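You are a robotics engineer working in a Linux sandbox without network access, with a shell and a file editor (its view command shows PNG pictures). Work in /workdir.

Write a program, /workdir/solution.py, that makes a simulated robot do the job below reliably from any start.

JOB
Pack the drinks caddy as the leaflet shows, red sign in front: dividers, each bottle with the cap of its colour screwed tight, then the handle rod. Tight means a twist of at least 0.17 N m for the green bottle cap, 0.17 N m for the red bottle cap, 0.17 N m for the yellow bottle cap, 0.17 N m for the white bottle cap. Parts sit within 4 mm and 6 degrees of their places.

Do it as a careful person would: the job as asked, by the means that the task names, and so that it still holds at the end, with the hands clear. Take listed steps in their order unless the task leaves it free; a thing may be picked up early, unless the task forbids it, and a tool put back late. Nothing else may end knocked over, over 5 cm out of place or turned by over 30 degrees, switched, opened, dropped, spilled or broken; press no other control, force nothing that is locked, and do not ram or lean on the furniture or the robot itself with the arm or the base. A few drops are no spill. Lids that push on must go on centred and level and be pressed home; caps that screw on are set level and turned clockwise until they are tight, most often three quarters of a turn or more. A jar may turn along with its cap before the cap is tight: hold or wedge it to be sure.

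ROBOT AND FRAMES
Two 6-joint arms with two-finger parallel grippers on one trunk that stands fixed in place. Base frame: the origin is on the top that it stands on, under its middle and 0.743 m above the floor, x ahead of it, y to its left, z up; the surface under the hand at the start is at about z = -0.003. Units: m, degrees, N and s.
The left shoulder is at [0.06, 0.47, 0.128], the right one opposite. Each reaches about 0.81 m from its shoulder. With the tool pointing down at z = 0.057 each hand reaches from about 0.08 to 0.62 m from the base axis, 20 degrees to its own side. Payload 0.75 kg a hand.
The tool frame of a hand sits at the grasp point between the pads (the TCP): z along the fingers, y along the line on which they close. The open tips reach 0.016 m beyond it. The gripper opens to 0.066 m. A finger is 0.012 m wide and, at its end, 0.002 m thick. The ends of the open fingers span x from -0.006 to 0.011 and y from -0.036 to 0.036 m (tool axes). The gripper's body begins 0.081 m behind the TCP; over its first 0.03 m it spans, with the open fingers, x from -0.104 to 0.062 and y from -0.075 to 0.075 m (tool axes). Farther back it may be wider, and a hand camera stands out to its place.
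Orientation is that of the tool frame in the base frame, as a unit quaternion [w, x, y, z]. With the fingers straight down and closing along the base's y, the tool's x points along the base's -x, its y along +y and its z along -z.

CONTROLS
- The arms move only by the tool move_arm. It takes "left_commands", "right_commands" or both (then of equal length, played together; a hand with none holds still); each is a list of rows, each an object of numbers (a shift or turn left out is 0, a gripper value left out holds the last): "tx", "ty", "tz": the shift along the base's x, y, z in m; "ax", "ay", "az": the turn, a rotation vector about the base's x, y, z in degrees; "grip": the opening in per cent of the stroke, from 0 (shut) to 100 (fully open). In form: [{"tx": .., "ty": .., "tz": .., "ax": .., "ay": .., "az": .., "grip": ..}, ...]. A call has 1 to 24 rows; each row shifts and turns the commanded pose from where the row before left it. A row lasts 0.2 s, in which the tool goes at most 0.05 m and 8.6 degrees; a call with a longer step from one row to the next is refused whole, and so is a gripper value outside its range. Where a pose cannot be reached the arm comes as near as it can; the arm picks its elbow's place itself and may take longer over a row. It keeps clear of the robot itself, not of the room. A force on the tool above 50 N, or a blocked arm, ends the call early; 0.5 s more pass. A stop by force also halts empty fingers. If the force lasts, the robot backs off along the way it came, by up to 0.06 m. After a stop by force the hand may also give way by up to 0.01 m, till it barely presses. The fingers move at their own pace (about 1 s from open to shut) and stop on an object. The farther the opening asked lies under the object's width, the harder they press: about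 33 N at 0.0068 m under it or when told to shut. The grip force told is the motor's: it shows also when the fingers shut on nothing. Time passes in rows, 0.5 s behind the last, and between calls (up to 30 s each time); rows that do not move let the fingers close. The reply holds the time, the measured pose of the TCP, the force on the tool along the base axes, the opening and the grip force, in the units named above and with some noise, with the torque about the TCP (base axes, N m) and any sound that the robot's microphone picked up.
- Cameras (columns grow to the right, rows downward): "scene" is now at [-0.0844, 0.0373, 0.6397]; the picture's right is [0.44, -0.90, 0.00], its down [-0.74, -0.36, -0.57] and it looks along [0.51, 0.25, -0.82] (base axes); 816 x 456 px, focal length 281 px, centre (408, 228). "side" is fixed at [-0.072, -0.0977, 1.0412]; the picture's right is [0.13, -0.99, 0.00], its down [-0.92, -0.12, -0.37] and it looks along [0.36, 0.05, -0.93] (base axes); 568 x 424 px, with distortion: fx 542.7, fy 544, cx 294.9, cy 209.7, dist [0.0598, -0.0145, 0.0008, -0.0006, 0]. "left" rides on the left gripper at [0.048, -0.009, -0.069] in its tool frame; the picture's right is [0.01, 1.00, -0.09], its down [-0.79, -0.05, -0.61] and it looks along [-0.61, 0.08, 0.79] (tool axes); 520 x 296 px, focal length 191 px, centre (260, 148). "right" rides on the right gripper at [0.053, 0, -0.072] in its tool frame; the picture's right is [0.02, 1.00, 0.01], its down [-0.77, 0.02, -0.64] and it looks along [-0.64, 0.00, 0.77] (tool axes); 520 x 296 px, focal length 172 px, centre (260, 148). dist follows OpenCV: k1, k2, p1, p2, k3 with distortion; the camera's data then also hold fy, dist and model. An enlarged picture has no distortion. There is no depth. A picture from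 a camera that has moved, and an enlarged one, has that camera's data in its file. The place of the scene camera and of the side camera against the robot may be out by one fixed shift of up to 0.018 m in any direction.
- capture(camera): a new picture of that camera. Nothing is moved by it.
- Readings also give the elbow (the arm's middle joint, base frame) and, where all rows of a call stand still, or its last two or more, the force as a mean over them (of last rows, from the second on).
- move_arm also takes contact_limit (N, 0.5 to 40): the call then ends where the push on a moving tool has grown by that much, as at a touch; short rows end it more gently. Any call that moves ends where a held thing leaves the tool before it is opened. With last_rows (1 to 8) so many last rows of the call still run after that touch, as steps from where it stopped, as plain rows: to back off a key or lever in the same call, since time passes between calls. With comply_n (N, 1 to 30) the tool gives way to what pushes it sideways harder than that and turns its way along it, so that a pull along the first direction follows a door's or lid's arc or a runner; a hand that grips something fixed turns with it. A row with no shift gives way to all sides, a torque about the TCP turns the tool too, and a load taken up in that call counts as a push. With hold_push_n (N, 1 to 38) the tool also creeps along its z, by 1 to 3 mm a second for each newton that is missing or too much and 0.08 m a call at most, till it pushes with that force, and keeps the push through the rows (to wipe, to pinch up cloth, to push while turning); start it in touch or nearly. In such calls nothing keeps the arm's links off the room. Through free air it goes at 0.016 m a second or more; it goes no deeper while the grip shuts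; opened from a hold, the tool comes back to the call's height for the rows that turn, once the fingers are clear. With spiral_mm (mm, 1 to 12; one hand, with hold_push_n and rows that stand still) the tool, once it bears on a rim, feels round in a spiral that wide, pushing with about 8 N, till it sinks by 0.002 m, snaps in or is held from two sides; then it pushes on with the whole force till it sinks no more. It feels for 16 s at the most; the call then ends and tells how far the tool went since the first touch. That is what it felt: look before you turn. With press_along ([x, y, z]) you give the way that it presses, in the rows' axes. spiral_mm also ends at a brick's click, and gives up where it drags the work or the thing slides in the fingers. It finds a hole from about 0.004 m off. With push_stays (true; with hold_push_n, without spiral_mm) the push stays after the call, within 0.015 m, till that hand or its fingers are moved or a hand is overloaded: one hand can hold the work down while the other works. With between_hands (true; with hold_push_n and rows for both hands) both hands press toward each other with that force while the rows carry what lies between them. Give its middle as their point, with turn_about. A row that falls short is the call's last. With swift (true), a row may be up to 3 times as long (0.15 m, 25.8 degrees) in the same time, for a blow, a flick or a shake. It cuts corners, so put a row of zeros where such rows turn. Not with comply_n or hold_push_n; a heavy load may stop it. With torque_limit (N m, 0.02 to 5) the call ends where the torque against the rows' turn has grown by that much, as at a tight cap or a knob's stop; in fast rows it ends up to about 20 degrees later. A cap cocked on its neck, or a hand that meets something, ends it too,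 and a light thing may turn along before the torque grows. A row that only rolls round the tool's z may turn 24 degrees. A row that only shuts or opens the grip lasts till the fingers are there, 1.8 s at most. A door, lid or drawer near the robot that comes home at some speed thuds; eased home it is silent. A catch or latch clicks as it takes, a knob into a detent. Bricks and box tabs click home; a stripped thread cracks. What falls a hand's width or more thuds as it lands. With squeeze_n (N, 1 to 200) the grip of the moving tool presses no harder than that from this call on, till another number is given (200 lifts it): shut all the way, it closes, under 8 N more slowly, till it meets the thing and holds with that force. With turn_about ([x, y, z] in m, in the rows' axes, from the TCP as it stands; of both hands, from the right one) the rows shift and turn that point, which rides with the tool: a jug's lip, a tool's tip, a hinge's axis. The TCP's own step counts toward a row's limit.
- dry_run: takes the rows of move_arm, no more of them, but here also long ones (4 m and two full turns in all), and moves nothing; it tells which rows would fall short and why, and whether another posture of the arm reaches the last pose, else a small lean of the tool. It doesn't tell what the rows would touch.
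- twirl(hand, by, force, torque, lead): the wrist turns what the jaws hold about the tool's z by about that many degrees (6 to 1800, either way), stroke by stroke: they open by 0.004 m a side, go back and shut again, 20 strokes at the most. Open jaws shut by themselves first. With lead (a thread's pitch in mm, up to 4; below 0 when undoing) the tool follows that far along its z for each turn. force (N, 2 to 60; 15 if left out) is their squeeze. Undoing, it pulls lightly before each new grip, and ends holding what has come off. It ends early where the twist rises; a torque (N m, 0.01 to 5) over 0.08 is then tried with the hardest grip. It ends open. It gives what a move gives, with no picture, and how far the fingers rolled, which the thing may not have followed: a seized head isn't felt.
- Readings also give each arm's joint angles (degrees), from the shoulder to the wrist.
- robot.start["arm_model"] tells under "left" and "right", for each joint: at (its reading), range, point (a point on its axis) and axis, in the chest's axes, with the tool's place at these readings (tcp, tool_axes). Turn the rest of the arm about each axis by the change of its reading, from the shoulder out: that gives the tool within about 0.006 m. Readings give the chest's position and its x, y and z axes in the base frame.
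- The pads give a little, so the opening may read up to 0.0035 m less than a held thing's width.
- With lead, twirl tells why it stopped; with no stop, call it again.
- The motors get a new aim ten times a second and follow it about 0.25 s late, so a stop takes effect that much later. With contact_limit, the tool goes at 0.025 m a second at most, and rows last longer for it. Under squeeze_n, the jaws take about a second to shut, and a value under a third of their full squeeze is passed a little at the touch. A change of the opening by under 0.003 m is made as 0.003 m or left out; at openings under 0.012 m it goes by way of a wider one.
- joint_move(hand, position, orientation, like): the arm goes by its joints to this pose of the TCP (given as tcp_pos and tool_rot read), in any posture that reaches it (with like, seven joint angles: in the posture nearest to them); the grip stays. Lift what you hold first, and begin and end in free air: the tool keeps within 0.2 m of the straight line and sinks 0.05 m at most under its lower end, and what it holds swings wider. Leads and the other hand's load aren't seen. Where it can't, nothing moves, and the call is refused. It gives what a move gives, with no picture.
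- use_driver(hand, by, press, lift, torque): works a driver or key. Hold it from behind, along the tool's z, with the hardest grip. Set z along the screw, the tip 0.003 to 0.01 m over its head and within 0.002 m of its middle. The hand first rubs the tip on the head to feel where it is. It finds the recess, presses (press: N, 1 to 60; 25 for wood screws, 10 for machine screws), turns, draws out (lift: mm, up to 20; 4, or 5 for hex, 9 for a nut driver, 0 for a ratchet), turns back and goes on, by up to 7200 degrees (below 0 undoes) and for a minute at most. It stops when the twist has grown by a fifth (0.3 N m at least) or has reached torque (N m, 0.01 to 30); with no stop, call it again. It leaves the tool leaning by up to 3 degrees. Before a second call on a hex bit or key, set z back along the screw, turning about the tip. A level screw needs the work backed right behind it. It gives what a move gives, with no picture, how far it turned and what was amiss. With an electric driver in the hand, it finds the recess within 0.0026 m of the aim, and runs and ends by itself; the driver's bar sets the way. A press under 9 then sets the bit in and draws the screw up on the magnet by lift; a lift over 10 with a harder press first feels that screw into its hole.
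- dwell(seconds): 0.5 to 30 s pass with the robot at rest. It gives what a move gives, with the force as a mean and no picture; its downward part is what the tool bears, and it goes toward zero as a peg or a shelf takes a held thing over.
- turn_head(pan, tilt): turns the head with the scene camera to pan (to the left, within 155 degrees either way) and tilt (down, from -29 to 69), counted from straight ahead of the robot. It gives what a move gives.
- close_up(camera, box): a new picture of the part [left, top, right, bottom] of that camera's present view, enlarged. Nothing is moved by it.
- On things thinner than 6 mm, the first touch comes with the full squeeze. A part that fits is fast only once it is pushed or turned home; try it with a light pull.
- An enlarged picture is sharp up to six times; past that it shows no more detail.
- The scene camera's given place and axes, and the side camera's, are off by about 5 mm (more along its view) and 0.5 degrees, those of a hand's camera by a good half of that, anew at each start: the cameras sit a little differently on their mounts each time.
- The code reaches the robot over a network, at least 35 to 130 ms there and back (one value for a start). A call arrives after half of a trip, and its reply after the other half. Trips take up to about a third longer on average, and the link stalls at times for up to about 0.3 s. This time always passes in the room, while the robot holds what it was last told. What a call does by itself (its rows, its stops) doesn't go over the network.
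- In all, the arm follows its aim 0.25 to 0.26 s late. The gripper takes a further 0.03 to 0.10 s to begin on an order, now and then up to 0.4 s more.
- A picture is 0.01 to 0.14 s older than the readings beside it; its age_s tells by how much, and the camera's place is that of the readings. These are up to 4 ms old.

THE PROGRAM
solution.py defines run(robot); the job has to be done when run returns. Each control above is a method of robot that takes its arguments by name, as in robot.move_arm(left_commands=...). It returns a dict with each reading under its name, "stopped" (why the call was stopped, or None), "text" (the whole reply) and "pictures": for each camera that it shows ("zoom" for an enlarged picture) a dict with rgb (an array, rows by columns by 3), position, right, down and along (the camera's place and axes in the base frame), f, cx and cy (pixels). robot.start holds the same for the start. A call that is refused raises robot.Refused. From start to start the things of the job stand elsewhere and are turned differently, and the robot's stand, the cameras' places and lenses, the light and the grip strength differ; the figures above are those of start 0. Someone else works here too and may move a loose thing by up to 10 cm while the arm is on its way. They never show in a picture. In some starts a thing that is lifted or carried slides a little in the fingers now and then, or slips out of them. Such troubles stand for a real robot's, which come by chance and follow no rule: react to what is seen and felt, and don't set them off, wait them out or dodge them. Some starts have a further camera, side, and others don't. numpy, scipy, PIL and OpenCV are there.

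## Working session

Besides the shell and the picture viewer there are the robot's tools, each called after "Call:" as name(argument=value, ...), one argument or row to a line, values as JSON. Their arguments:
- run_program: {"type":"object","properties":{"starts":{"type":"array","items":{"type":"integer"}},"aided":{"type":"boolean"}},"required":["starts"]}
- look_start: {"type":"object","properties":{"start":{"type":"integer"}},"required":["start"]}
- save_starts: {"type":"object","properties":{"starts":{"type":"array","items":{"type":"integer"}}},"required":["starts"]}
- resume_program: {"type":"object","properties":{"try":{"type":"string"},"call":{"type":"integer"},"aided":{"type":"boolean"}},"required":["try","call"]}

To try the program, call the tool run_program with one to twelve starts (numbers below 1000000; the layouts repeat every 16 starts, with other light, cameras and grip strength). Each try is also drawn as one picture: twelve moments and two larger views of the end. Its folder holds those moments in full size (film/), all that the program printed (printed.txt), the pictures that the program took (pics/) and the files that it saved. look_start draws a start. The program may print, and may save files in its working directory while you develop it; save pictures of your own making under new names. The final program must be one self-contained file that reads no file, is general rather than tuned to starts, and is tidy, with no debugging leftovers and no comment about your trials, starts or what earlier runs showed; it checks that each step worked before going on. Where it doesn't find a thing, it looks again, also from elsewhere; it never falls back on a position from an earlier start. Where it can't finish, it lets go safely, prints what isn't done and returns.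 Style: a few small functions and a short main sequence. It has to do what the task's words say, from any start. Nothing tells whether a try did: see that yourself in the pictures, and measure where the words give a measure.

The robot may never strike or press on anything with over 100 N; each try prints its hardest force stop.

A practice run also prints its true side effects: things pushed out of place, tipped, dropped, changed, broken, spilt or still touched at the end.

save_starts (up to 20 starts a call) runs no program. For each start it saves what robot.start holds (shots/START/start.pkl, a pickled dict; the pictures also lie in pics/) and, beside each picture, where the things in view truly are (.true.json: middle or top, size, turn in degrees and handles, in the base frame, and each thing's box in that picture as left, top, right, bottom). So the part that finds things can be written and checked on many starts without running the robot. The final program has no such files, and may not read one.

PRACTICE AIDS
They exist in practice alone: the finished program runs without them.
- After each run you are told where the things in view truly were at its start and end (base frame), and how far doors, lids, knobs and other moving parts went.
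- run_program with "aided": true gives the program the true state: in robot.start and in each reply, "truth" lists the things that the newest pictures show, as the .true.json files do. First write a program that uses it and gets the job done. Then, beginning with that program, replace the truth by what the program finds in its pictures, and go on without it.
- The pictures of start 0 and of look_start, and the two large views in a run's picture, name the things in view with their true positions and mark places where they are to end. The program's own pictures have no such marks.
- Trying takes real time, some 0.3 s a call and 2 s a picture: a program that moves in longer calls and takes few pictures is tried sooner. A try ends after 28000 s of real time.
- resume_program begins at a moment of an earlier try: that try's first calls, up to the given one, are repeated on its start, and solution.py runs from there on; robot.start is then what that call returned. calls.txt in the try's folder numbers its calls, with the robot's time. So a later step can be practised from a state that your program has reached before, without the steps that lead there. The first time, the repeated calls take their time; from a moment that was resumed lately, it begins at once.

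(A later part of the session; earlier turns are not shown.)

```bash
cd /workdir && cat src/a_geometry.py src/b_shapes.py; cat dev/ed.py; cat dev/mock.py | head -150
```

```text
"""Pack the drinks caddy: dividers, bottles, caps, handle rod."""
from contextlib import contextmanager, suppress
from functools import lru_cache
from itertools import product

import cv2
import numpy as np
from numpy.linalg import inv, norm
from scipy.spatial import ConvexHull
from scipy.spatial.transform import Rotation

MM = 0.001


class Trouble(Exception):
    """A step that did not work."""


# ---------------------------------------------------------------- geometry

def rot(*vector):
    """Rotation matrix of a rotation vector in degrees."""
    return Rotation.from_rotvec(np.ravel(vector).astype(float), degrees=True).as_matrix()


def rotvec(R):
    return Rotation.from_matrix(R[:3, :3]).as_rotvec(degrees=True)


def pose(p=(0, 0, 0), R=np.eye(3)):
    T = np.eye(4)
    T[:3, :3], T[:3, 3] = R, p
    return T


def apply(T, points):
    return np.asarray(points) @ T[:3, :3].T + T[:3, 3]


def nudged(T, shift=(0, 0, 0), turn=(0, 0, 0)):
    """T shifted, and turned about its own origin, along the base axes."""
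    return pose(T[:3, 3] + shift, rot(turn) @ T[:3, :3])


def raised(T, height):
    return nudged(T, (0, 0, height))


def gap(A, B):
    """The shift and the turn that take pose A to pose B."""
    return B[:3, 3] - A[:3, 3], rotvec(B[:3, :3] @ A[:3, :3].T)


def along(T, distance):
    """T moved along its own z."""
    return nudged(T, distance * T[:3, 2])


def unit(v):
    return np.asarray(v, float) / norm(v)


def capped(v, most):
    return v * min(1, most / (norm(v) + 1e-9))


def heading(T):
    return np.degrees(np.arctan2(T[1, 0], T[0, 0]))


def wrap(angle, period=360):
    return (angle + period / 2) % period - period / 2


def grid(*axes):
    return np.stack(np.meshgrid(*axes, indexing="ij"), -1).reshape(-1, len(axes)).astype(float)


def span(half, step):
    n = np.ceil(half / step)
    return np.arange(-n, n + 1) * step


class Placed:
    """Something with a pose T. It may ride on a carrier, and then keeps its seat on that."""

    def __init__(self, seat, carrier=None):
        self.seat, self.carrier = seat, carrier

    @property
    def T(self):
        return self.carrier.T @ self.seat if self.carrier else self.seat

    @T.setter
    def T(self, T):
        self.seat = inv(self.carrier.T) @ T if self.carrier else T

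    def ride(self, carrier):
        self.carrier, self.T = carrier, self.T

    def rides(self, thing):
        return self is thing or bool(self.carrier and self.carrier.rides(thing))

    def hinge(self, rider):
        """The frame in which a rider's small shifts and turns are told."""
        return pose(rider.T[:3, 3], self.T[:3, :3])

    def frame(self):
        return self.carrier.hinge(self) if self.carrier else pose(self.T[:3, 3])


# ---------------------------------------------------------------- shapes (mm, at scale 1)

ROOMY = 45


class Shape:
    """Convex solids and sample points on their edges. Marks add edges but hide nothing.

    It goes into its place along its way, tip first. Aliases are motions after which it looks much the same.
    """

    def __init__(self, solids, marks=(), spacing=2.0, crease=0.8, way=(0, 0, -1), tip=(0, 0, 0), aliases=()):
        self.way, self.tip, self.aliases = np.array(way), tip, aliases
        hulls = [ConvexHull(points) for points in [*solids, *marks]]
        self.planes = [np.unique(h.equations.round(5), axis=0) for h in hulls[:len(solids)]]
        self.corners = np.vstack(solids)
        self.middle, self.radius = (self.corners.min(0) + self.corners.max(0)) / 2, norm(np.ptp(self.corners, axis=0)) / 2
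        self.skin = np.vstack([self.surface(h) for h in hulls[:len(solids)]])
        rows = np.vstack([self.edge_rows(h, k, spacing) for k, h in enumerate(hulls)])
        points, n1, n2, owner = rows[:, :3], rows[:, 6:9], rows[:, 9:12], rows[:, 13]
        mark, sharp = owner >= len(solids), (n1 * n2).sum(1) < crease
        a, b, c = (self.inside(points + 0.1 * (i * n1 + j * n2), owner) & ~mark
                   for i, j in ((1, -1), (-1, 1), (1, 1)))
        concave = sharp & c & (a != b)
        n1[concave & a] *= -1
        n2[concave & b] *= -1
        keep = np.where(mark, sharp, ~(a | b | c) | concave)
        self.points, self.tangents, self.n1, self.n2 = np.split(rows[keep, :12], 4, axis=1)
        self.lengths, self.sharp = rows[keep, 12], sharp[keep]

    @staticmethod
    def edge_rows(hull, owner, spacing):
        rows, normals = [], hull.equations[:, :3]
        for i, neighbours in enumerate(hull.neighbors):
            for j in neighbours[(neighbours > i) & (normals[neighbours] @ normals[i] < 0.9999)]:
                a, b = hull.points[np.intersect1d(hull.simplices[i], hull.simplices[j])]
                n = int(np.ceil(norm(b - a) / spacing))
                rest = np.r_[unit(b - a), normals[i], normals[j], norm(b - a) / n, owner]
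                rows += [np.r_[a + (k + 0.5) / n * (b - a), rest] for k in range(n)]
        return np.array(rows)

    @staticmethod
    def surface(hull, spacing=6):
        weights = grid(*[np.linspace(0, 1, int(norm(np.ptp(hull.points, axis=0)) / spacing) + 2)] * 2)
        weights = weights[weights.sum(1) < 1.001]
        points = (np.c_[weights, 1 - weights.sum(1)] @ hull.points[hull.simplices]).reshape(-1, 3)
        return np.vstack([hull.points, points[np.unique(points // spacing, axis=0, return_index=True)[1]]])

    def distance(self, points):
        """How near the nearest of the points comes; below 0 if one is inside."""
        near = points[((points > self.corners.min(0) - ROOMY) & (points < self.corners.max(0) + ROOMY)).all(1)]
        return min((p[:, :3] @ near.T + p[:, 3:]).max(0).min(initial=ROOMY) for p in self.planes)

    def inside(self, points, owner=-1):
        return np.any([((points @ p[:, :3].T + p[:, 3]).max(1) < 0) & (owner != k)
                       for k, p in enumerate(self.planes)], axis=0)

    def outline(self, eye):
        """The samples on silhouettes, and on creases that face the eye."""
        rays = eye - self.points
        front1, front2 = (rays * self.n1).sum(1) > 0, (rays * self.n2).sum(1) > 0
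        return np.flatnonzero((front1 != front2) | (front1 & self.sharp))

    def hides(self, eye, points, margin=-0.15):
        rays = points - eye
        end, hidden = 1 - 0.5 / norm(rays, axis=1), np.zeros(len(points), bool)
        for p in self.planes:
            slope = rays @ p[:, :3].T + 1e-12
            t = -(p[:, :3] @ eye + p[:, 3] - margin) / slope
            enter, leave = np.where(slope < 0, t, 0).max(1), np.where(slope > 0, t, 1).min(1)
            hidden |= np.maximum(enter, 0) < np.minimum(leave, end)
        return hidden


def circle(radius, n=32):
    a = np.arange(n) * 2 * np.pi / n
    return radius * np.c_[np.cos(a), np.sin(a)]


def prism(outline, axis, *levels):
    return np.vstack([np.insert(np.array(outline, float), axis, v, axis=1) for v in levels])


def rounded(a, b, c):
    corner = np.array([(a, b - c), (a - 0.3 * c, b - 0.3 * c), (a - c, b)])
    return np.vstack([corner * signs for signs in grid((-1, 1), (-1, 1))])


FLOOR, RIB_TOP, WALL_TOP, POST_X, HOLE_Z, CADDY_TOP = 8.0, 53.4, 55.2, 65.0, 179.0, 195.7
DIVIDER_TOP, NECK_TOP, ROD_END = 66.0, 124.0, 83.5


def caddy_shape():
    """x runs from post to post; the red sign is on the -y wall."""
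    solids, marks = [grid((-60.4, 60.4), (-50.7, 50.7), (0, FLOOR))], []
    for e in (-1, 1):
        end = (e * 60.4, e * 69.5)
        solids += [grid((-69.5, 69.5), (e * 50.7, e * 57), (0, WALL_TOP)),
                   grid(end, (-57, 57), (0, WALL_TOP)),
                   grid(end, (-15.5, 15.5), (WALL_TOP, 166.5)),
                   prism(circle(CADDY_TOP - HOLE_Z) + (0, HOLE_Z), 0, *end)]
        marks.append(prism(circle(7.6, 24) + (0, HOLE_Z), 0, *end))
        for rib in ((-5.2, -3.2), (3.2, 5.2)):
            solids += [grid((e * 57.7, e * 60.4), rib, (FLOOR, RIB_TOP)),
                       grid(rib, (e * 48, e * 50.7), (FLOOR, RIB_TOP))]
    return Shape(solids, marks)


def divider_shape(half, slot_on_top):
    top = DIVIDER_TOP
    side = [(half - 2, 0), (half, 4), (half, top - 18), (half - 18, top)]
    side += [(5, top), (3, top - 4), (3, 0)] if slot_on_top else [(3, top), (3, 4), (5, 0)]
    bridge = grid((-3, 3), (-2.5, 2.5), (0, 30) if slot_on_top else (30, top))
    return Shape([prism(np.array(side) * (e, 1), 1, -2.5, 2.5) for e in (-1, 1)] + [bridge])


def bottle_shape():
    body = np.vstack([prism(rounded(21, 16, 6.5), 2, 0), prism(rounded(25, 20, 6.5), 2, 3, 91.5),
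                      prism(circle(15, 16), 2, 107)])
    collar, neck = prism(circle(16.6), 2, 107, 108.7), prism(circle(13), 2, 108.7, NECK_TOP)
    label = grid((-18, 18), (-20.1, 20.1), (51, 79.3))
    return Shape([body, collar, neck], [label], crease=0.3, aliases=[pose(R=rot(0, 0, yaw)) for yaw in range(20, 180, 20)])


def fingertip_shape(opening):
    """The last 26 mm of both fingers, in the tool frame."""
    g = opening / 2
    tips = Shape([np.vstack([grid((-1.3, 8.3), (e * g, e * (g + 1.8)), (16,)),
                             grid((-9.3, 14.2), (e * (g + 1.9), e * (g + 11.5)), (-10,))])
                  for e in (-1, 1)], spacing=1, crease=-1)
    tips.n2[tips.points[:, 2] < -9] = tips.n1[tips.points[:, 2] < -9]
    return tips


@lru_cache(None)
def hand_shape(opening):
    """Fingers, rail, wrist and camera bracket, in the tool frame."""
    g = opening / 2
    sections = ((16, -1.3, 8.3, 0, 2), (-38, -19, 25, 3.5, 24), (-60, -28, 34, 5, 26), (-81, -18, 24, 5, 26))
    fingers = [np.vstack([grid((x0, x1), (e * (g + y0), e * (g + y1)), (z,)) for z, x0, x1, y0, y1 in sections])
               for e in (-1, 1)]
    boxes = (((-33, 24), (-75, 75), (-110, -81)), ((-38, 24), (-30, 30), (-230, -110)),
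             ((-108, -38), (-22, 22), (-158, -111)), ((24, 62), (-10, 10), (-110, -85)))
    return Shape(fingers + [grid(*b) for b in boxes], spacing=200)


CADDY, BOTTLE = caddy_shape(), bottle_shape()
LONG, SHORT = divider_shape(60, True), divider_shape(50, False)
CAP = Shape([prism(circle(17.4), 2, 0, 17.3)])
ROD = Shape([np.vstack([prism(circle(7, 24), 0, 4 - ROD_END, ROD_END - 4),
                        prism(circle(5.2, 24), 0, -ROD_END, ROD_END)])],
            way=(1, 0, 0), tip=(ROD_END, 0, 0), aliases=[pose((x * MM, 0, 0)) for x in range(-27, 28, 3) if x])


class Body(Placed):
    """A shape in the room."""

    def __init__(self, name, shape, seat=np.eye(4), scale=1.0, carrier=None):
        super().__init__(seat, carrier)
        self.name, self.shape, self.scale, self.known = name, shape, scale, False
        self.aliases, self.height, self.disproved = shape.aliases, None, []

    def stand(self, height):
        """Take it to rest upright on its carrier, at that height."""
        self.height, self.seat = height, pose((*self.seat[:2, 3], height), rot(0, 0, heading(self.seat)))

    def fallen(self):
        return self.shape is not ROD and self.T[2, 2] < 0.9

    def frame(self):
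        return pose(self.world(self.shape.middle)) if self.fallen() and not self.carrier else super().frame()

    def world(self, points):
        return apply(self.T, np.asarray(points) * self.scale * MM)

    def local(self, points):
        return apply(inv(self.T), points) / (self.scale * MM)

    def at(self, point, R=np.eye(3)):
        """The seat, on this body, of a frame at one of its points."""
        return pose(np.asarray(point) * self.scale * MM, R)

    def bounds(self, margin=0.0):
        corners = self.shape.corners
        return self.world(grid(*zip(corners.min(0) - margin, corners.max(0) + margin)))

    def distance(self, other):
        """How near another body comes, in mm, up to what counts as roomy."""
        if norm(self.local(other.world(other.shape.middle)) - self.shape.middle) > 1.1 * (self.shape.radius + other.shape.radius) + ROOMY:
            return ROOMY
        return min(self.shape.distance(self.local(other.world(other.shape.points[::3]))),
                   other.shape.distance(other.local(self.world(self.shape.corners))))


def sub(f, a, b, n=1):
    f='/workdir/'+f; s=open(f).read(); assert a in s, (f,a); open(f,'w').write(s.replace(a,b) if n==0 else s.replace(a,b,n))
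def cut(f, a, b, new):
    f='/workdir/'+f; s=open(f).read(); i=s.index(a); j=s.index(b,i) if b else len(s); open(f,'w').write(s[:i]+new+s[j:])
A,B,C,D,E,F,G,H=['src/'+n+'.py' for n in 'a_geometry b_shapes c_vision d_arm e_finding f_planning g_handling h_job'.split()]
"""python3 dev/mock.py layouts... : runs solution.py on an ideal robot with blank pictures (smoke test, reach, clearance)."""
import sys,os,pickle,glob,json,runpy,numpy as np,builtins
from scipy.spatial.transform import Rotation as Ro

def go(n):
    os.makedirs(f'/workdir/w/mock/{n}',exist_ok=True); os.chdir(f'/workdir/w/mock/{n}')
    g={'__name__':'s'}; src=open('/workdir/solution.py').read()
    exec(compile(src,'/workdir/solution.py','exec'),g)
    if 'true_bodies' not in g: exec(open('/workdir/dev/hook.py').read(),g)
    g['RECORD']=False; g['show']=lambda *a,**k:None
    st=pickle.load(open(f'/workdir/shots/{n}/start.pkl','rb')); truth={}
    for f in glob.glob(f'/workdir/shots/{n}/pics/*.true.json'):
        d=json.load(open(f)); d=d if isinstance(d,list) else d['things']; truth.update({t['name']:t for t in d})
    TB=g['true_bodies'](truth.values()); rigs=[]; count={'fit':0,'search':0}; worst={}; high={}
    init=g['Rig'].__init__
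    def ini(self,*a): init(self,*a); rigs.append(self)
    g['Rig'].__init__=ini
    _fit,_search=g['fit'],g['search']
    def fit(views,bodies,free,*a,**k):
        count['fit']+=1
        if count['fit']%25==1: _fit(views,bodies,free,*a,**k)
        return {b:0.8 for b in [*bodies,'all']}
    def search(thing,*a,**k):
        count['search']+=1
        if count['search']%25==1: T=thing.T; _search(thing,*a,**k); thing.T=T
        return np.zeros(6)
    g['fit'],g['search']=fit,search
    g['wrong_colour']=lambda *a,f=g['wrong_colour']:f(*a) and False; g['merit']=lambda *a:0.7
    def find_missing(rig,view,least):
        for k,p in rig.parts.items():
            if not p.known and k in TB: p.carrier=None; p.T,p.scale,p.known=TB[k].T,TB[k].scale,True
    g['find_missing']=find_missing; g['face_sign']=lambda *a:None
    class Robot:
        start=st
        class Refused(Exception): pass
        def __init__(s): s.n=0
        def reply(s,**k):
            s.n+=1; return {**{a:b for a,b in rigs[-1].state.items() if a!='pictures'},'stopped':None,'text':'','pictures':{},**k}
        def move_arm(s,**k):
            rig=rigs[-1]; out={}
            for arm in rig.arms:
                h=arm.name; rows=k.get(h+'_commands')
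                if not rows: continue
                assert len(rows)<=24
                p=np.array(rig.state[h+'_tcp_pos'],float); R=Ro.from_quat(np.roll(rig.state[h+'_tool_rot'],-1)); w=rig.state[h+'_grip_width']
                for r in rows:
                    d=np.array([r['tx'],r['ty'],r['tz']]); t=np.array([r['ax'],r['ay'],r['az']])
                    roll=np.linalg.norm(np.cross(t,R.as_matrix()[:,2]))<0.3
                    assert np.linalg.norm(d)<=0.05 and np.linalg.norm(t)<=(24 if roll else 8.6),r
                    p=p+d; R=Ro.from_rotvec(t,degrees=True)*R; T=g['nudged'](g['pose'](p,R.as_matrix()),*arm.error)
                    if 'grip' in r:
                        assert 0<=r['grip']<=100; w=r['grip']*0.00066
                        if w<0.002 and rig.known():
                            P=g['apply'](T,g['PINCH']); near=min(rig.known(),key=lambda b:b.shape.distance(b.local(P[None]))-5*(b.shape is g['CAP']))
                            w={'caddy':9 if T[2,2]<-.5 else 31,'divider':5,'bottle':26,'cap':35,'rod':14}[near.name.split()[-1]]*near.scale*.001-.001 if near.shape.distance(near.local(P[None]))<3 else 0
                    sl=arm.slack(T)
                    if arm.load: high[arm.load.name]=max(high.get(arm.load.name,0),int((T@arm.pivot())[2,3]*100))
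                    if sl<0.05 and s.n>8: worst[h,'slack']=min(worst.get((h,'slack'),(9,)),(round(float(sl),2),s.n,str(np.round(arm.joints(T),2)),str(np.round(T[:3,3],2))))
                    hand=g['Body']('',g['hand_shape'](round(w*1000)),T)
                    for b in rig.known():
                        if b.rides(arm) or b.shape.distance(b.local(g['apply'](T,g['PINCH'])[None]))<12: continue
                        dd=hand.distance(b)
                        if arm.load and np.linalg.norm(d)>0.0125:
                            dl=arm.load.distance(b)
                            if dl<12: key=('LOAD',arm.load.name,b.name); worst[key]=min(worst.get(key,(99,)),(round(float(dl),1),s.n))
                        if dd<3.5: key=(h,arm.load and arm.load.name,b.name); worst[key]=min(worst.get(key,(9,)),(round(float(dd),1),s.n))
                out.update({h+'_tcp_pos':list(p),h+'_tool_rot':list(np.roll(R.as_quat(),1)),h+'_grip_width':w,h+'_ft_force':[0,0,1.0],**({h+'_grasp_force':30*(rows[-1]['grip']==0)} if 'grip' in rows[-1] else {}),h+'_moment':[0,0,0.4*(s.n%40>30)*(w<0.037)*(rows[-1]['az']<=0)]})
            if 'torque_limit' in k and s.n%7==0: out['stopped']='torque'
            return s.reply(**out)
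        def joint_move(s,hand,position,orientation,like): return s.reply(**{hand+'_tcp_pos':position,hand+'_tool_rot':orientation,hand+'_joint angles':like})
        def turn_head(s,**k): return s.reply()
        def dwell(s,**k): return s.reply()
        def pic(s,c): p=st['pictures'][c]; return {**p,'rgb':np.full_like(p['rgb'],90)}
        def capture(s,camera): return s.reply(pictures={camera:s.pic(camera)})
        def close_up(s,camera,box): return s.reply(pictures={'zoom':s.pic(camera)})
    r=Robot(); g['run'](r); builtins.print(n,'calls',r.n,*high.values(),{k:v for k,v in worst.items() if k!=('right',None,'caddy') or v[0]<-1},[l[:80] for l in open('log.txt') if l.startswith(('Trou','Stop','Trace'))][:2])
for n in sys.argv[1:]: go(int(n))
```

```bash
cd /workdir && cat dev/e10.py; cat dev/s.sh; ls -d runs/* 2>/dev/null | tail -40; ls
```

```text
trace_calls()
_attempt = attempt
def attempt(rig, step, part, *a):
    t0 = time.time(); _attempt(rig, step, part, *a)
    print('DONE', rel(rig, part), f'{time.time() - t0:.0f}s'); checkpoint(rig, f'{STEPS.index((step, part.name)) + 1}')
_clear = clear_hands
def clear_hands(rig):
    _clear(rig); show('end', rig.view(rig.caddy.bounds(40)), [])
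_run = run
@guarded
def run(robot):
    if 'CP' not in globals(): return _run(robot)
    rig = restore(robot, CP)
    rig.state.update({k: v for k, v in robot.start.items() if k != 'pictures'})
    for a in rig.arms: a.update()
    try:
        for step, name in STEPS[FROM:globals().get('TO')]: attempt(rig, step, rig.parts[name])
    except Trouble as t: print('Stopped', t)
    clear_hands(rig)
_ro = rod_centred
def rod_centred(rig, rod):
    x0 = rod.seat[0, 3] / MM
    try: return _ro(rig, rod)
    finally: show('rodcheck', rig.recent[-1], rig.packed()); print(f'RODCHECK hand {x0:.1f} head {rod.seat[0, 3] / MM:.1f}')
_inspect = inspect
def inspect(rig, part, *a, **k):
    s0 = rel(rig, part); t0 = time.time(); r = _inspect(rig, part, *a, **k)
    pickle.dump(dict(after=snapshot(rig), shots=rig.shots, part=part.name), open(f'i{_n[0] + 1:03d}.pkl', 'wb'))
    for v in rig.recent: show('inspect', v, rig.packed())
    print(f'#{rig.n} v{_n[0]} INSPECT {part.name} {r:.2f} {s0} -> {rel(rig, part)} z {rig.caddy.T[2, 3] / MM:.1f} {time.time() - t0:.0f}s'); return r
#!/bin/bash
# s.sh RUN : troubles and calls per step
for d in /workdir/runs/$1_start*; do echo -n "== ${d##*_}: "; grep -nE "^(Trouble|Stopped|Trace|CHECKPOINT|SLOW)|SOUND" $d/log.txt | cut -c1-75 | sed -E 's/CHECKPOINT ([0-9]+) ([0-9]+).*/[\1]\2/; s/Trouble: (the )?//' | tr '\n' ' '; echo; done
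runs/056_start120
runs/056_start121
runs/056_start122
runs/056_start123
runs/056_start124
runs/056_start125
runs/056_start126
runs/056_start127
runs/056_start128
runs/056_start129
runs/057_start118
runs/058_start118
runs/059_start130
runs/059_start131
runs/059_start132
runs/059_start133
runs/059_start134
runs/059_start135
runs/059_start136
runs/059_start137
runs/059_start138
runs/059_start139
runs/059_start140
runs/059_start141
runs/060_start142
runs/060_start143
runs/060_start144
runs/060_start145
runs/060_start146
runs/060_start147
runs/060_start148
runs/060_start149
runs/060_start150
runs/060_start151
runs/060_start152
runs/060_start153
runs/061_start148
runs/062_start148
runs/063_start148
runs/064_start148
__pycache__
dev
pics
runs
shots
solution.py
src
start0
w
```

```bash
cd /workdir && cat dev/hook.py | head -200; ls runs/056_start120 | head; grep -n "cap" runs/056_start120/log.txt | sed -n 1,70p | cut -c1-220
```

```text
# ---- development only
import pickle, time, os
np.set_printoptions(precision=2, suppress=True, linewidth=170)
_n = [0]
def show(tag, view, bodies, others=()):
    k = 1.5 if view.size[0] < 600 else 1.0
    im = cv2.resize(view.rgb[:, :, ::-1].copy(), None, fx=k, fy=k, interpolation=cv2.INTER_CUBIC)
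    for n, b in enumerate(bodies):
        for p in view.project(b.world(b.shape.points[view.edges(b, [*bodies, *others])])):
            cv2.circle(im, tuple(np.int32(((p + 0.5) * k - 0.5) * 16)), 11, [(255, 0, 0), (0, 255, 0), (255, 0, 255), (255, 255, 0)][n % 4], -1, cv2.LINE_AA, 4)
    _n[0] += 1
    cv2.putText(im, f'{_n[0]} {tag}', (5, 18), 0, 0.6, (0, 255, 255), 2)
    cv2.imwrite(f'v{_n[0]:03d}_{tag}.jpg', im, [cv2.IMWRITE_JPEG_QUALITY, 88])
def G(A, B):
    s, t = gap(A, B); return f'{s*1000} {t}'
def TR(rig): return {t['name']: t for t in rig.state.get('truth', [])}
NAMES = {'caddy': ('drinks caddy', CADDY), 'long divider': ('long pale divider', LONG), 'short divider': ('short dark divider', SHORT), 'rod': ('handle rod', ROD),
         **{f'{c} cap': (f'{c} bottle cap', CAP) for c in ('green', 'red', 'yellow', 'white')},
         **{f'{c} bottle': (f'{n} bottle', BOTTLE) for c, n in (('green', 'cane juice'), ('red', 'rose drink'), ('yellow', 'turmeric drink'), ('white', 'coconut milk'))}}
def true_bodies(truth, s=None):
    T = {t['name']: t for t in truth}; out = {}
    s = s or T['drinks caddy']['size'][2] / 0.1953
    for n, (tn, sh) in NAMES.items():
        if tn in T:
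            t = T[tn]; z = t['centre'][2] if n == 'rod' else t['foot_top_z'][0]
            out[n] = Body(n, sh, pose((*t['centre'][:2], z), rot(0, 0, t['yaw'])), s)
    return out
def rel(rig, b):
    """estimated and true pose of b in the caddy frame (mm, yaw)"""
    T = TR(rig); c = rig.caddy
    e = np.r_[apply(inv(c.T), b.world(b.shape.middle)) * 1000, wrap(heading(b.T) - heading(c.T), 180)]
    t, tc = T.get(NAMES[b.name][0]), T.get('drinks caddy')
    if not t or not tc: return f'est {e}'
    C = pose((*tc['centre'][:2], tc['foot_top_z'][0]), rot(0, 0, tc['yaw']))
    return f"est {e} true {np.r_[apply(inv(C), t['centre']) * 1000, wrap(t['yaw'] - tc['yaw'], 180)]} tilt {t['tilt']}"
def trace_calls():
    g = globals()
    logf = open('log.txt', 'w'); import builtins
    g['say'] = builtins.print
    g['print'] = lambda *a, **k: builtins.print(*a, file=logf, flush=True)
    _locate = g['locate']
    def locate(rig, view, wanted, least):
        t0 = time.time(); T0 = wanted[0].T; was = wanted[0].known; r = _locate(rig, view, wanted, least)
        print('RELOCATE' if was else 'locate', [(p.name, p.known) for p in wanted], r, G(T0, wanted[0].T) if was else '', f'{time.time() - t0:.0f}s'); return r
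    _resolve = g['resolve']
    def resolve(views, body, others, aliases):
        T0 = body.T; _resolve(views, body, others, aliases)
        if norm(gap(T0, body.T)[0]) > 0.003 or norm(gap(T0, body.T)[1]) > 5: print('ALIAS', body.name, G(T0, body.T))
    g['resolve'] = resolve
    _travel = g['travel']
    def travel(*a):
        t0 = time.process_time(); _travel(*a)
        if time.process_time() - t0 > 8: print(f'SLOW travel {time.process_time() - t0:.0f}')
    g['travel'] = travel
    _settle = Arm.settle
    def settle(self, goal, within):
        n = self.rig.n; m = np.round(np.r_[self.miss(goal)], 1); _settle(self, goal, within)
        if self.rig.n > n: print(f'settle {self.rig.n - n}', np.round(self.miss(goal)[0], 1), *(['from', m] if within > 1 else []))
    Arm.settle = settle
    g['locate'] = locate
    _find = g['find_missing']
    def find_missing(rig, view, least):
        _find(rig, view, least); show('find', view, rig.known())
    g['find_missing'] = find_missing
    _view = Rig.view
    def view(self, points, arm=None):
        v = _view(self, points, arm); self.recent = (getattr(self, 'recent', []) + [v])[-2:]; return v
    Rig.view = view
    _call = Rig.call
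    def call(self, control, **k):
        self.n = getattr(self, 'n', 0) + 1
        try: r = _call(self, control, **k)
        except Trouble as t: print(f'   #{self.n} STOP'); raise
        if control == 'close_up': self.shots = getattr(self, 'shots', [])[-3:] + [{**r['pictures']['zoom'], 'rgb': cv2.imencode('.png', np.asarray(r['pictures']['zoom']['rgb'], np.uint8))[1]}]
        if r.get('stopped'): print(f'   #{self.n} STOP', r['stopped'])
        for l in r.get('text', '').splitlines():
            if 'sound' in l or 'heard' in l: print(f'   #{self.n} SOUND', l[:100])
        was = self.__dict__.setdefault('was', {}); now = {t['name']: t for t in r.get('truth') or []}
        for name, (tn, _) in NAMES.items():
            if tn in now:
                v = np.r_[np.array(now[tn]['centre']) * 1000, now[tn]['yaw'] * ('cap' not in name), now[tn]['tilt']]
                held = any(self.parts[name].rides(a) for a in self.arms); d = v - was.get(name, v); d[3] = wrap(d[3])
                moved = norm(d[:3]) > 3.5 or abs(d[3]) > (15 if 'bottle' in name else 2.5) or abs(d[4]) > 2.5
                if moved and not held and (not self.parts[name].carrier or abs(d[4]) > 5): print(f'   #{self.n} MOVED {name}', ' '.join(f'{x:.0f}' for x in d))
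                if name == 'caddy': self.just = 'caddy' * bool(moved)
                if moved or held or name not in was or (self.parts[name].carrier and self.__dict__.get('just')): was[name] = v
        return r
    Rig.call = call
    _look = g['look']
    def look(rig, arm, target, *a, **k):
        T0 = arm.T; t0 = time.time(); rig.recent = []; rig.shots = []; before = snapshot(rig)
        s = _look(rig, arm, target, *a, **k)
        if RECORD: pickle.dump(dict(before=before, after=snapshot(rig), shots=rig.shots, args=(arm.name, target.name, a, k), truth=rig.state.get('truth'), share=s['all']), open(f'k{_n[0] + len(rig.recent):03d}.pkl', 'wb'))
        for v in rig.recent: show(target.name.replace(' ', '_'), v, rig.known())
        print(f'#{rig.n} v{_n[0]} look {arm.name} {target.name} {s[target]:.2f}' + (f' ALL{s["all"]:.2f}' if s['all'] < 0.58 else ''), f'load {s[arm.load]:.2f} {rel(rig, arm.load)}' if arm.load else '', 'corr', G(T0, arm.T), f'{time.time() - t0:.0f}s')
        return s
    g['look'] = look
    _fc = g['find_caddy']
    def find_caddy(rig):
        T0 = rig.caddy.T
        try: _fc(rig)
        finally:
            show('head', rig.recent[-1], rig.known()); t = TR(rig).get('drinks caddy')
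            print(f'#{rig.n} v{_n[0]} caddy', rig.caddy.T[:3, 3] * 1000, f'{heading(rig.caddy.T):.1f}', 'moved', G(T0, rig.caddy.T), t and (t['centre'], t['yaw']))
    g['find_caddy'] = find_caddy
    _choose = g['choose']
    def choose(rig, arms, part, *a):
        t0 = time.time(); r = _choose(rig, arms, part, *a)
        if r[1]: print(f'choose {part.name} {r[0]:.2f} {r[1].name} at', apply(r[2], PINCH) * 1000, 'z', r[2][:3, 2], 'x', (r[3].T @ r[2])[:3, 0], f'{time.time() - t0:.1f}s')
        return r
    g['choose'] = choose
    _move = Arm.move
    def move(self, goal, *a, **k):
        far = norm(gap(self.T, goal)[0]) > 0.008
        _move(self, goal, *a, **k)
        if far and VERBOSE: print(f'   #{self.rig.n} move {self.name}', goal[:3, 3] * 1000, 'left', G(self.T, goal), 'F', self.rig.state[self.name + '_ft_force'])
    Arm.move = move
    _roll = Arm.roll
    def roll(self, a):
        m = _roll(self, a)
        if m > 0.12 or m < -0.12: print(f'   roll {a} {m:.2f}')
        return m
    Arm.roll = roll
    _clasp = g['clasp']
    def clasp(arm, part, width):
        try: _clasp(arm, part, width)
        finally:
            if not part.carrier or part.shape is not CAP or abs(arm.opening / part.scale - 34) > 1.5: print(f'grip {arm.opening / part.scale:.1f}')
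    g['clasp'] = clasp
    _feed = Arm.feed
    def feed(self, goal, *a, **k):
        self.steps = []
        r = _feed(self, goal, *a, **k)
        print(f'   #{self.rig.n} feed', r, ' | '.join(self.steps), 'turn', self.miss(goal)[1]); self.steps = None
        return r
    Arm.feed = feed
    _shift = Arm.shift
    def shift(self, *a, **k):
        _shift(self, *a, **k)
        if getattr(self, 'steps', None) is not None:
            import inspect
            g = inspect.currentframe().f_back.f_locals['goal']; m = self.miss(g)[0]; w = inspect.currentframe().f_back.f_locals['way']
            self.steps.append(f'{m[0]:.1f},{m[1]:.1f},{m[2]:.1f} F{-self.reading("ft_force") @ w:.1f}')
    Arm.shift = shift
VERBOSE = False; RECORD = True

import zlib, base64, traceback
def snapshot(rig):
    st = {k: v for k, v in rig.state.items() if k not in ('pictures', 'truth', 'text')}
    st['pictures'] = {k: {**p, 'rgb': np.zeros_like(p['rgb'])} for k, p in rig.state['pictures'].items()}
    d = dict(state=st, back=rig.back, n=rig.n, more=(rig.table, rig.clarity, getattr(rig, 'behind', 0), {k: (p.height, p.aliases) for k, p in rig.parts.items()}), head=rig.head.T, arms=[(a.error, a.camera.seat, a.seen, a.load and a.load.name) for a in rig.arms],
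             parts={k: (p.seat, p.scale, p.known, p.carrier and p.carrier.name) for k, p in rig.parts.items()})
    return base64.b64encode(zlib.compress(pickle.dumps(d))).decode()
def checkpoint(rig, tag):
    open(f'cp_{tag}.txt', 'w').write(snapshot(rig))
    print('CHECKPOINT', tag, rig.n, 'time', rig.state['time_s'])
def restore(robot, text):
    d = pickle.loads(zlib.decompress(base64.b64decode(text)))
    class Rb: start = d['state']
    rig = Rig(Rb); rig.robot = robot; rig.head.T = d['head']; rig.n = d['n']; rig.back = d.get('back', 0.5)
    who = {**rig.parts, 'left': rig.left, 'right': rig.right, None: None}
    for a, (e, c, s, l) in zip(rig.arms, d['arms']):
        a.error, a.camera.seat, a.seen, a.load = e, c, s, who[l]; a.update()
    for k, (seat, scale, known, carrier) in d['parts'].items():
        p = rig.parts[k]; p.seat, p.scale, p.known, p.carrier = seat, scale, known, who[carrier]
    if 'more' in d:
        rig.table, rig.clarity, rig.behind, m = d['more']
        for k, p in rig.parts.items(): p.height, p.aliases = m[k]
    else:
        rig.table = rig.caddy.T[2, 3] * (not rig.caddy.carrier)
        for p in rig.parts.values():
            if p.carrier in rig.parts.values() and p.shape is not ROD: p.aliases, p.height = (), p.seat[2, 3] if p.shape is CAP else FLOOR * p.scale * MM
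    return rig
def guarded(f):
    def run(robot):
        try: f(robot)
        except Exception:
            print(traceback.format_exc()); say(traceback.format_exc()[-300:])
    return run
calls.txt
cp_1.txt
cp_10.txt
cp_11.txt
cp_12.txt
cp_13.txt
cp_14.txt
cp_15.txt
cp_16.txt
cp_17.txt
3:locate [('green cap', True), ('red cap', True), ('yellow cap', True), ('white cap', True)] True  8s
171:choose green cap 0.65 left at [ 0.    0.   12.33] z [ 0.  0. -1.] x [-0.69 -0.73 -0.  ] 1.0s
172:#514 v124 look left green cap 0.66 ALL0.54  corr [ 6.85  7.56 -7.28] [-0.57  0.35  0.57] 7s
173:choose green cap 0.69 left at [ 0.    0.   12.33] z [ 0.  0. -1.] x [-0.69 -0.73 -0.  ] 1.6s
174:#516 v125 look left green cap 0.76  corr [-1.49 -0.66  0.4 ] [ 1.41 -0.68  2.14] 1s
196:#586 v147 look left green cap 0.71  corr [-0.26 -0.34 -0.09] [ 0.    0.14 -0.48] 3s
199:choose red cap 0.57 left at [ 0.    0.   12.33] z [-0.22 -0.13 -0.97] x [ 0.49 -0.83  0.26] 0.8s
200:#592 v148 look left red cap 0.77  corr [ 3.35 -5.92  0.44] [-1.37 -1.57  0.59] 1s
201:choose red cap 0.60 left at [ 0.    0.   12.33] z [-0.22 -0.13 -0.97] x [ 0.49 -0.83  0.26] 0.7s
202:#594 v149 look left red cap 0.84  corr [ 1.23  0.39 -0.3 ] [-0.07  0.04  0.46] 1s
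216:#644 v163 look left red cap 0.65  corr [-1.03  0.35  0.15] [-0.09  0.03 -0.44] 3s
219:choose yellow cap 0.63 left at [ 0.    0.   12.33] z [ 0.  0. -1.] x [-0.74  0.67 -0.  ] 0.4s
220:#653 v164 look left yellow cap 0.81  corr [ 2.56 -7.05  3.08] [-1.87 -4.09  0.85] 1s
221:choose yellow cap 0.68 left at [ 0.    0.   12.33] z [ 0.  0. -1.] x [-0.74  0.67 -0.  ] 0.5s
222:#655 v165 look left yellow cap 0.85  corr [ 1.25 -0.66 -0.16] [ 0.01 -0.23  0.48] 1s
238:#702 v181 look left yellow cap 0.73  corr [-0.15  0.21 -0.36] [ 0.04  0.17 -0.64] 3s
241:choose white cap 0.36 left at [ 0.    0.   12.33] z [-0.13  0.22 -0.97] x [-0.46 -0.85  0.26] 0.5s
242:#707 v182 look left white cap 0.89  corr [ 3.9  -2.34 -7.17] [-0.58 -0.74 -0.07] 1s
243:choose white cap 0.39 left at [ 0.    0.   12.33] z [-0.13  0.22 -0.97] x [-0.46 -0.85  0.26] 0.6s
244:#709 v183 look left white cap 0.91  corr [-0.16 -1.08  1.34] [-0.32 -0.08 -0.16] 1s
274:#796 v213 look left white cap 0.64  corr [-0.47 -0.25  0.6 ] [-0.14 -0.26 -0.19] 2s
```

```bash
cd /workdir && sed -n '740,790p' runs/060_start150/calls.txt | cut -c1-260
```

```text
740 851.1 s close_up
741 851.2 s close_up
742 855.9 s move_arm
743 857.0 s move_arm
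744 858.0 s move_arm
745 859.0 s move_arm
746 860.0 s move_arm
747 860.8 s move_arm
748 860.9 s close_up
749 861.0 s close_up
750 863.2 s move_arm
751 863.3 s close_up
752 863.8 s close_up
753 867.6 s move_arm
754 868.6 s move_arm
755 868.8 s close_up
756 868.8 s close_up
757 873.6 s move_arm
758 874.6 s move_arm
759 875.6 s move_arm
760 876.7 s move_arm
761 877.7 s move_arm
762 877.9 s close_up
763 878.0 s close_up
764 880.3 s move_arm
765 880.4 s close_up
766 880.9 s close_up
767 884.7 s move_arm
768 885.7 s move_arm
769 885.8 s close_up
770 885.9 s close_up
771 890.4 s move_arm
772 891.4 s move_arm
773 892.5 s move_arm
774 893.6 s move_arm
775 894.5 s move_arm
776 894.6 s close_up
777 895.0 s close_up
778 897.5 s move_arm
779 898.5 s move_arm
780 898.6 s close_up
781 898.7 s close_up
782 901.3 s move_arm
783 902.1 s move_arm
784 902.9 s move_arm
785 903.0 s close_up
786 903.1 s close_up
787 905.5 s move_arm
788 906.3 s move_arm
789 907.1 s move_arm
790 907.9 s move_arm
```

```bash
cd /workdir && cat runs/060_start150/printed.txt | cut -c1-200; sed -n '790,860p' runs/060_start150/calls.txt | awk '{printf "%s:%s ", $1, $4}' ; echo; grep -h "Trouble\|Stopped" runs/059_*/printed.txt runs/060_*/printed.txt | sort | uniq -c | sort -rn | cut -c1-150
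```

```text
Trouble: the white bottle is not as expected.
Trouble: the white bottle is not as expected.
Trouble: the white bottle is not as expected.
Trouble: the white bottle is not as expected.
790:move_arm 791:move_arm 792:move_arm 793:close_up 794:close_up 795:move_arm 796:close_up 797:close_up 798:move_arm 799:move_arm 800:move_arm 801:move_arm 802:move_arm 803:close_up 804:close_up 805:move_arm 806:move_arm 807:move_arm 808:move_arm 809:move_arm 810:move_arm 811:joint_move 812:move_arm 813:move_arm 814:move_arm 815:move_arm 816:move_arm 817:move_arm 818:close_up 819:move_arm 820:close_up 821:move_arm 822:move_arm 823:move_arm 824:move_arm 825:move_arm 826:move_arm 827:move_arm 828:move_arm 829:move_arm 830:move_arm 831:move_arm 832:close_up 833:move_arm 834:move_arm 835:move_arm 836:close_up 837:move_arm 838:move_arm 839:move_arm 840:move_arm 841:move_arm 842:move_arm 843:move_arm 844:move_arm 845:move_arm 846:move_arm 847:move_arm 848:move_arm 849:move_arm 850:move_arm 851:move_arm 852:move_arm 853:move_arm 854:move_arm 855:move_arm 856:move_arm 857:move_arm 858:move_arm 859:move_arm 860:move_arm 
     10 Trouble: the white bottle is not as expected.
      7 Trouble: the fingers missed the yellow cap.
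      2 Trouble: the yellow bottle is not as expected.
      2 Trouble: the white cap is not as expected.
      2 Trouble: the rod is not centred.
      2 Trouble: the left arm does not reach that far.
      2 Trouble: the fingers missed the yellow bottle.
      2 Trouble: the caddy does not face the front.
      1 Trouble: the white cap does not go in.
      1 Trouble: the rod sticks in its ring.
      1 Trouble: the red cap is not as expected.
      1 Trouble: the hand does not stay over the yellow cap.
      1 Trouble: the green cap is not as expected.
      1 Trouble: the fingers missed the rod.
      1 Trouble: stopped in row 6 (right hand): the held thing left the tool; the commanded pose is now the measured one.
      1 Trouble: stopped in row 5 (right hand): the held thing left the tool; the commanded pose is now the measured one.
      1 Trouble: stopped in row 11 (right hand): the held thing left the tool; the commanded pose is now the measured one.
      1 Trouble: stopped in row 1 (left hand): the held thing left the tool; the commanded pose is now the measured one.
      1 Stopped: giving up on the yellow cap. Not done: screw tight (yellow cap), screw tight (white cap), straighten (green bottle), straighten (red 
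```

```bash
cd /workdir && sed -n 175,198p runs/056_start120/log.txt | cut -c1-250; sed -n 245,276p runs/056_start120/log.txt | cut -c1-250
```

```text
   #522 feed True 0.4,2.2,-27.9 F2.6 | -0.6,-0.2,-21.4 F3.3 | -0.2,-1.1,-15.4 F2.7 | -0.2,0.0,-8.8 F2.9 | -0.7,1.1,-3.4 F2.6 | 0.1,-1.0,1.0 F3.7 turn [-0.02  0.09 -0.07]
grip 34.0
#531 v127 look left caddy 0.71 load 0.64 est [-25.28 -61.61 171.14 -77.21] corr [-7.65  3.23  2.75] [ 2.1   0.12 -2.75] 3s
   #536 feed True 27.0,8.9,8.9 F1.8 | 20.6,8.1,5.6 F2.3 | 12.7,5.9,2.0 F2.9 | 5.1,2.8,-0.4 F1.9 | -1.3,-1.5,-0.8 F2.6 turn [ 0.04 -0.28 -0.01]
#538 v129 look left green bottle 0.70 load 0.65 est [-29.76 -24.92 170.61 -74.14] corr [-0.53 -0.89  0.43] [-0.03  0.06  0.28] 4s
   #544 feed True -2.1,-0.3,-20.0 F2.9 | -0.4,0.3,-16.2 F2.5 | -0.4,0.4,-10.9 F1.7 | 1.5,-0.0,-6.6 F0.7 | 1.3,0.0,-3.3 F2.1 | 0.7,0.2,-0.8 F1.0 turn [ 0.16 -0.05 -0.  ]
#546 v131 look left green bottle 0.73 load 0.59 est [-28.57 -25.9  149.2  -73.44] corr [ 0.71 -0.68 -0.2 ] [0.21 0.15 0.51] 4s
   #548 feed True -0.3,0.5,-7.0 F2.1 | -1.4,-1.3,-0.5 F1.4 turn [-0.33  0.02 -0.32]
#550 v133 look left green bottle 0.73 load 0.63 est [-30.94 -24.71 138.74 -73.09] corr [-0.39  0.22  0.02] [-0.14 -0.13  0.08] 3s
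   #555 feed False -1.5,-0.2,-6.7 F2.3 | 0.6,-0.6,-5.3 F0.4 | 0.4,0.2,-4.2 F2.0 | 1.7,0.6,-3.4 F2.5 | 0.4,0.6,-3.2 F10.4 turn [0.61 0.07 0.17]
#557 v135 look left caddy 0.66 load 0.59 est [-28.29 -26.11 132.79 -73.59] corr [ 0.33 -0.52  0.15] [0.28 0.25 0.09] 3s
   #561 feed True 0.8,-2.9,19.4 F2.2 | 0.2,-0.4,12.2 F3.3 | -0.2,0.8,6.1 F3.3 | -1.4,0.4,0.3 F3.2 turn [-0.42  0.15 -0.25]
#563 v137 look left green bottle 0.72 load 0.64 est [-29.18 -24.91 153.31 -73.73] corr [-0.6   0.48 -0.07] [-0.09 -0.11 -0.22] 5s
   #565 feed True -0.5,1.1,-1.1 F1.4 | 0.9,1.3,0.4 F1.1 turn [ 0.03 -0.15  0.25]
#567 v139 look left green bottle 0.73 load 0.60 est [-28.9  -26.18 147.21 -72.96] corr [ 0.13  0.13 -0.14] [-0.04 -0.03  0.13] 3s
   #568 feed True 0.4,-0.5,-0.7 F1.1 turn [-0.68 -0.05 -0.3 ]
#570 v141 look left green bottle 0.74 load 0.61 est [-30.03 -25.84 139.74 -72.94] corr [ 0.31 -0.23  0.4 ] [-0.06 -0.01 -0.15] 3s
   #574 feed True 0.3,-0.7,-6.2 F1.3 | -0.3,0.3,-5.5 F2.3 | -0.9,0.1,-2.6 F0.7 | -0.8,-0.6,0.3 F0.8 turn [ 0.33 -0.12 -0.02]
#576 v143 look left caddy 0.68 load 0.62 est [-30.47 -24.92 128.76 -72.84] corr [ 0.03  0.3  -0.81] [0.19 0.18 0.28] 3s
   #577 feed True -0.7,0.3,-0.9 F2.0 turn [ 0.43 -0.03 -0.49]
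#579 v145 look left green bottle 0.76 load 0.64 est [-29.49 -24.75 127.48 -72.75] corr [ 0.02 -0.17  0.61] [-0.09  0.   -0.1 ] 4s
#586 v147 look left green cap 0.71  corr [-0.26 -0.34 -0.09] [ 0.    0.14 -0.48] 3s
DONE est [-28.43 -23.85 125.1  -72.8 ] 139s
CHECKPOINT 8 586 time 657.5
   #716 feed True -3.4,7.4,-32.5 F1.5 | -2.9,6.5,-27.6 F3.0 | -2.0,4.6,-21.7 F1.8 | -2.3,4.3,-15.4 F1.8 | -1.2,2.5,-9.1 F2.5 | -0.3,1.0,-4.7 F3.4 | 0.9,0.1,0.4 F3.4 turn [0.28 0.05 0.08]
grip 33.4
#726 v185 look left caddy 0.71 load 0.76 est [  7.18  27.6  186.66  30.71] corr [-3.61  3.34  7.91] [ 1.61  2.28 -0.78] 4s
   #731 feed True -4.7,-14.8,-12.1 F-6.2 | -3.0,-9.7,-12.8 F-0.3 | -1.4,-6.4,-10.0 F2.6 | -0.4,-2.4,1.5 F5.3 | 0.5,0.7,1.3 F4.8 turn [-0.01  0.12  0.  ]
#733 v187 look left white bottle 0.66 load 0.66 est [ 28.63  24.09 166.95  30.94] corr [ 0.85 -0.23 -0.49] [ 0.05  0.41 -0.05] 3s
   #738 feed True 0.6,2.2,-17.4 F3.0 | 1.5,0.6,-13.6 F2.9 | 1.4,0.0,-7.8 F2.5 | -0.2,0.1,-5.4 F2.8 | 0.2,-0.5,-0.9 F2.8 turn [-0.33  0.05  0.28]
#740 v189 look left white bottle 0.66 load 0.65 est [ 28.26  24.45 149.42  29.59] corr [ 0.5  -0.1   0.03] [-0.18  0.14  0.05] 2s
   #743 feed True -1.0,-0.3,-3.7 F2.1 | -2.0,0.4,-1.6 F2.0 | -2.2,-0.8,3.8 F1.7 turn [-0.12  0.14 -0.29]
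#745 v191 look left white bottle 0.68 load 0.61 est [ 27.88  26.39 134.87  29.92] corr [-0.03 -0.07  0.22] [ 0.12 -0.08  0.32] 2s
   #746 feed False -1.4,-0.2,-4.4 F8.5 turn [ 0.33  0.15 -0.51]
#748 v193 look left caddy 0.71 load 0.61 est [ 28.45  25.57 133.85  30.15] corr [ 0.11 -0.09  0.36] [0.03 0.02 0.1 ] 4s
   #752 feed True 2.8,-1.5,14.1 F3.5 | 2.6,0.1,5.7 F2.8 | 1.6,0.8,1.1 F3.2 | 1.3,0.6,-2.1 F3.5 turn [0.08 0.14 0.16]
#754 v195 look left white bottle 0.69 load 0.64 est [ 28.83  22.96 155.71  29.07] corr [ 0.21  0.39 -0.08] [-0.22 -0.02 -0.37] 2s
   #758 feed True -0.1,-0.5,-7.3 F-0.0 | -1.3,1.4,-6.2 F1.8 | 0.3,0.8,-1.9 F2.9 | 0.2,0.2,1.5 F3.2 turn [ 0.17 -0.21 -0.06]
#760 v197 look left white bottle 0.67 load 0.63 est [ 29.12  23.64 147.13  29.77] corr [-0.26 -0.07 -0.38] [0.01 0.1  0.02] 3s
   #763 feed True -0.2,-1.0,-4.5 F3.2 | -0.8,0.3,-1.5 F3.3 | -0.7,0.2,2.2 F3.2 turn [-0.1  -0.06 -0.15]
#765 v199 look left white bottle 0.69 load 0.63 est [ 29.66  25.3  137.09  29.79] corr [ 0.47 -0.33  0.34] [ 0.16 -0.1   0.03] 4s
   #766 feed False -0.7,1.1,-3.8 F9.6 turn [ 0.1   0.03 -0.04]
#768 v201 look left caddy 0.72 load 0.63 est [ 29.74  24.47 132.59  29.85] corr [-0.38  0.35 -0.13] [0.03 0.04 0.15] 3s
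   #773 feed True 0.1,-2.1,20.5 F2.6 | 0.2,-1.4,12.4 F3.2 | -0.1,-0.3,4.2 F3.1 | 0.9,0.1,1.4 F0.6 | 0.9,0.1,0.3 F3.0 turn [-0.05 -0.19  0.02]
#775 v203 look left white bottle 0.68 load 0.66 est [ 29.5   23.32 154.2   29.33] corr [ 0.1  -0.14  0.14] [-0.12  0.05 -0.34] 2s
   #777 feed True -0.1,1.4,-6.0 F1.1 | -0.6,0.7,0.4 F3.0 turn [-0.01  0.15 -0.04]
#779 v205 look left white bottle 0.68 load 0.66 est [ 29.74  24.87 148.39  29.91] corr [ 0.03 -0.02 -0.37] [-0.03  0.04  0.16] 3s
   #782 feed True -0.7,0.3,-5.0 F1.6 | -0.7,0.8,-1.7 F3.5 | 0.1,-0.6,2.2 F1.5 turn [-0.07 -0.25  0.37]
#784 v207 look left white bottle 0.70 load 0.63 est [ 28.66  24.37 136.24  29.49] corr [ 0.08 -0.38  0.16] [ 0.18 -0.15  0.06] 2s
   #786 feed True -0.4,-0.1,-3.5 F2.4 | 0.1,0.1,3.0 F1.6 turn [ 0.01  0.   -0.07]
#788 v209 look left caddy 0.69 load 0.62 est [ 28.76  23.98 125.67  29.93] corr [-0.07  0.31 -0.7 ] [0.13 0.12 0.28] 2s
   #788 feed True  turn [-0.16 -0.06 -0.31]
#790 v211 look left white bottle 0.68 load 0.63 est [ 28.8   24.05 125.63  29.87] corr [ 0.02 -0.07  0.08] [-0.02 -0.06  0.03] 3s
#796 v213 look left white cap 0.64  corr [-0.47 -0.25  0.6 ] [-0.14 -0.26 -0.19] 2s
DONE est [ 29.19  25.83 125.16  30.02] 145s
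CHECKPOINT 11 796 time 889.0
```

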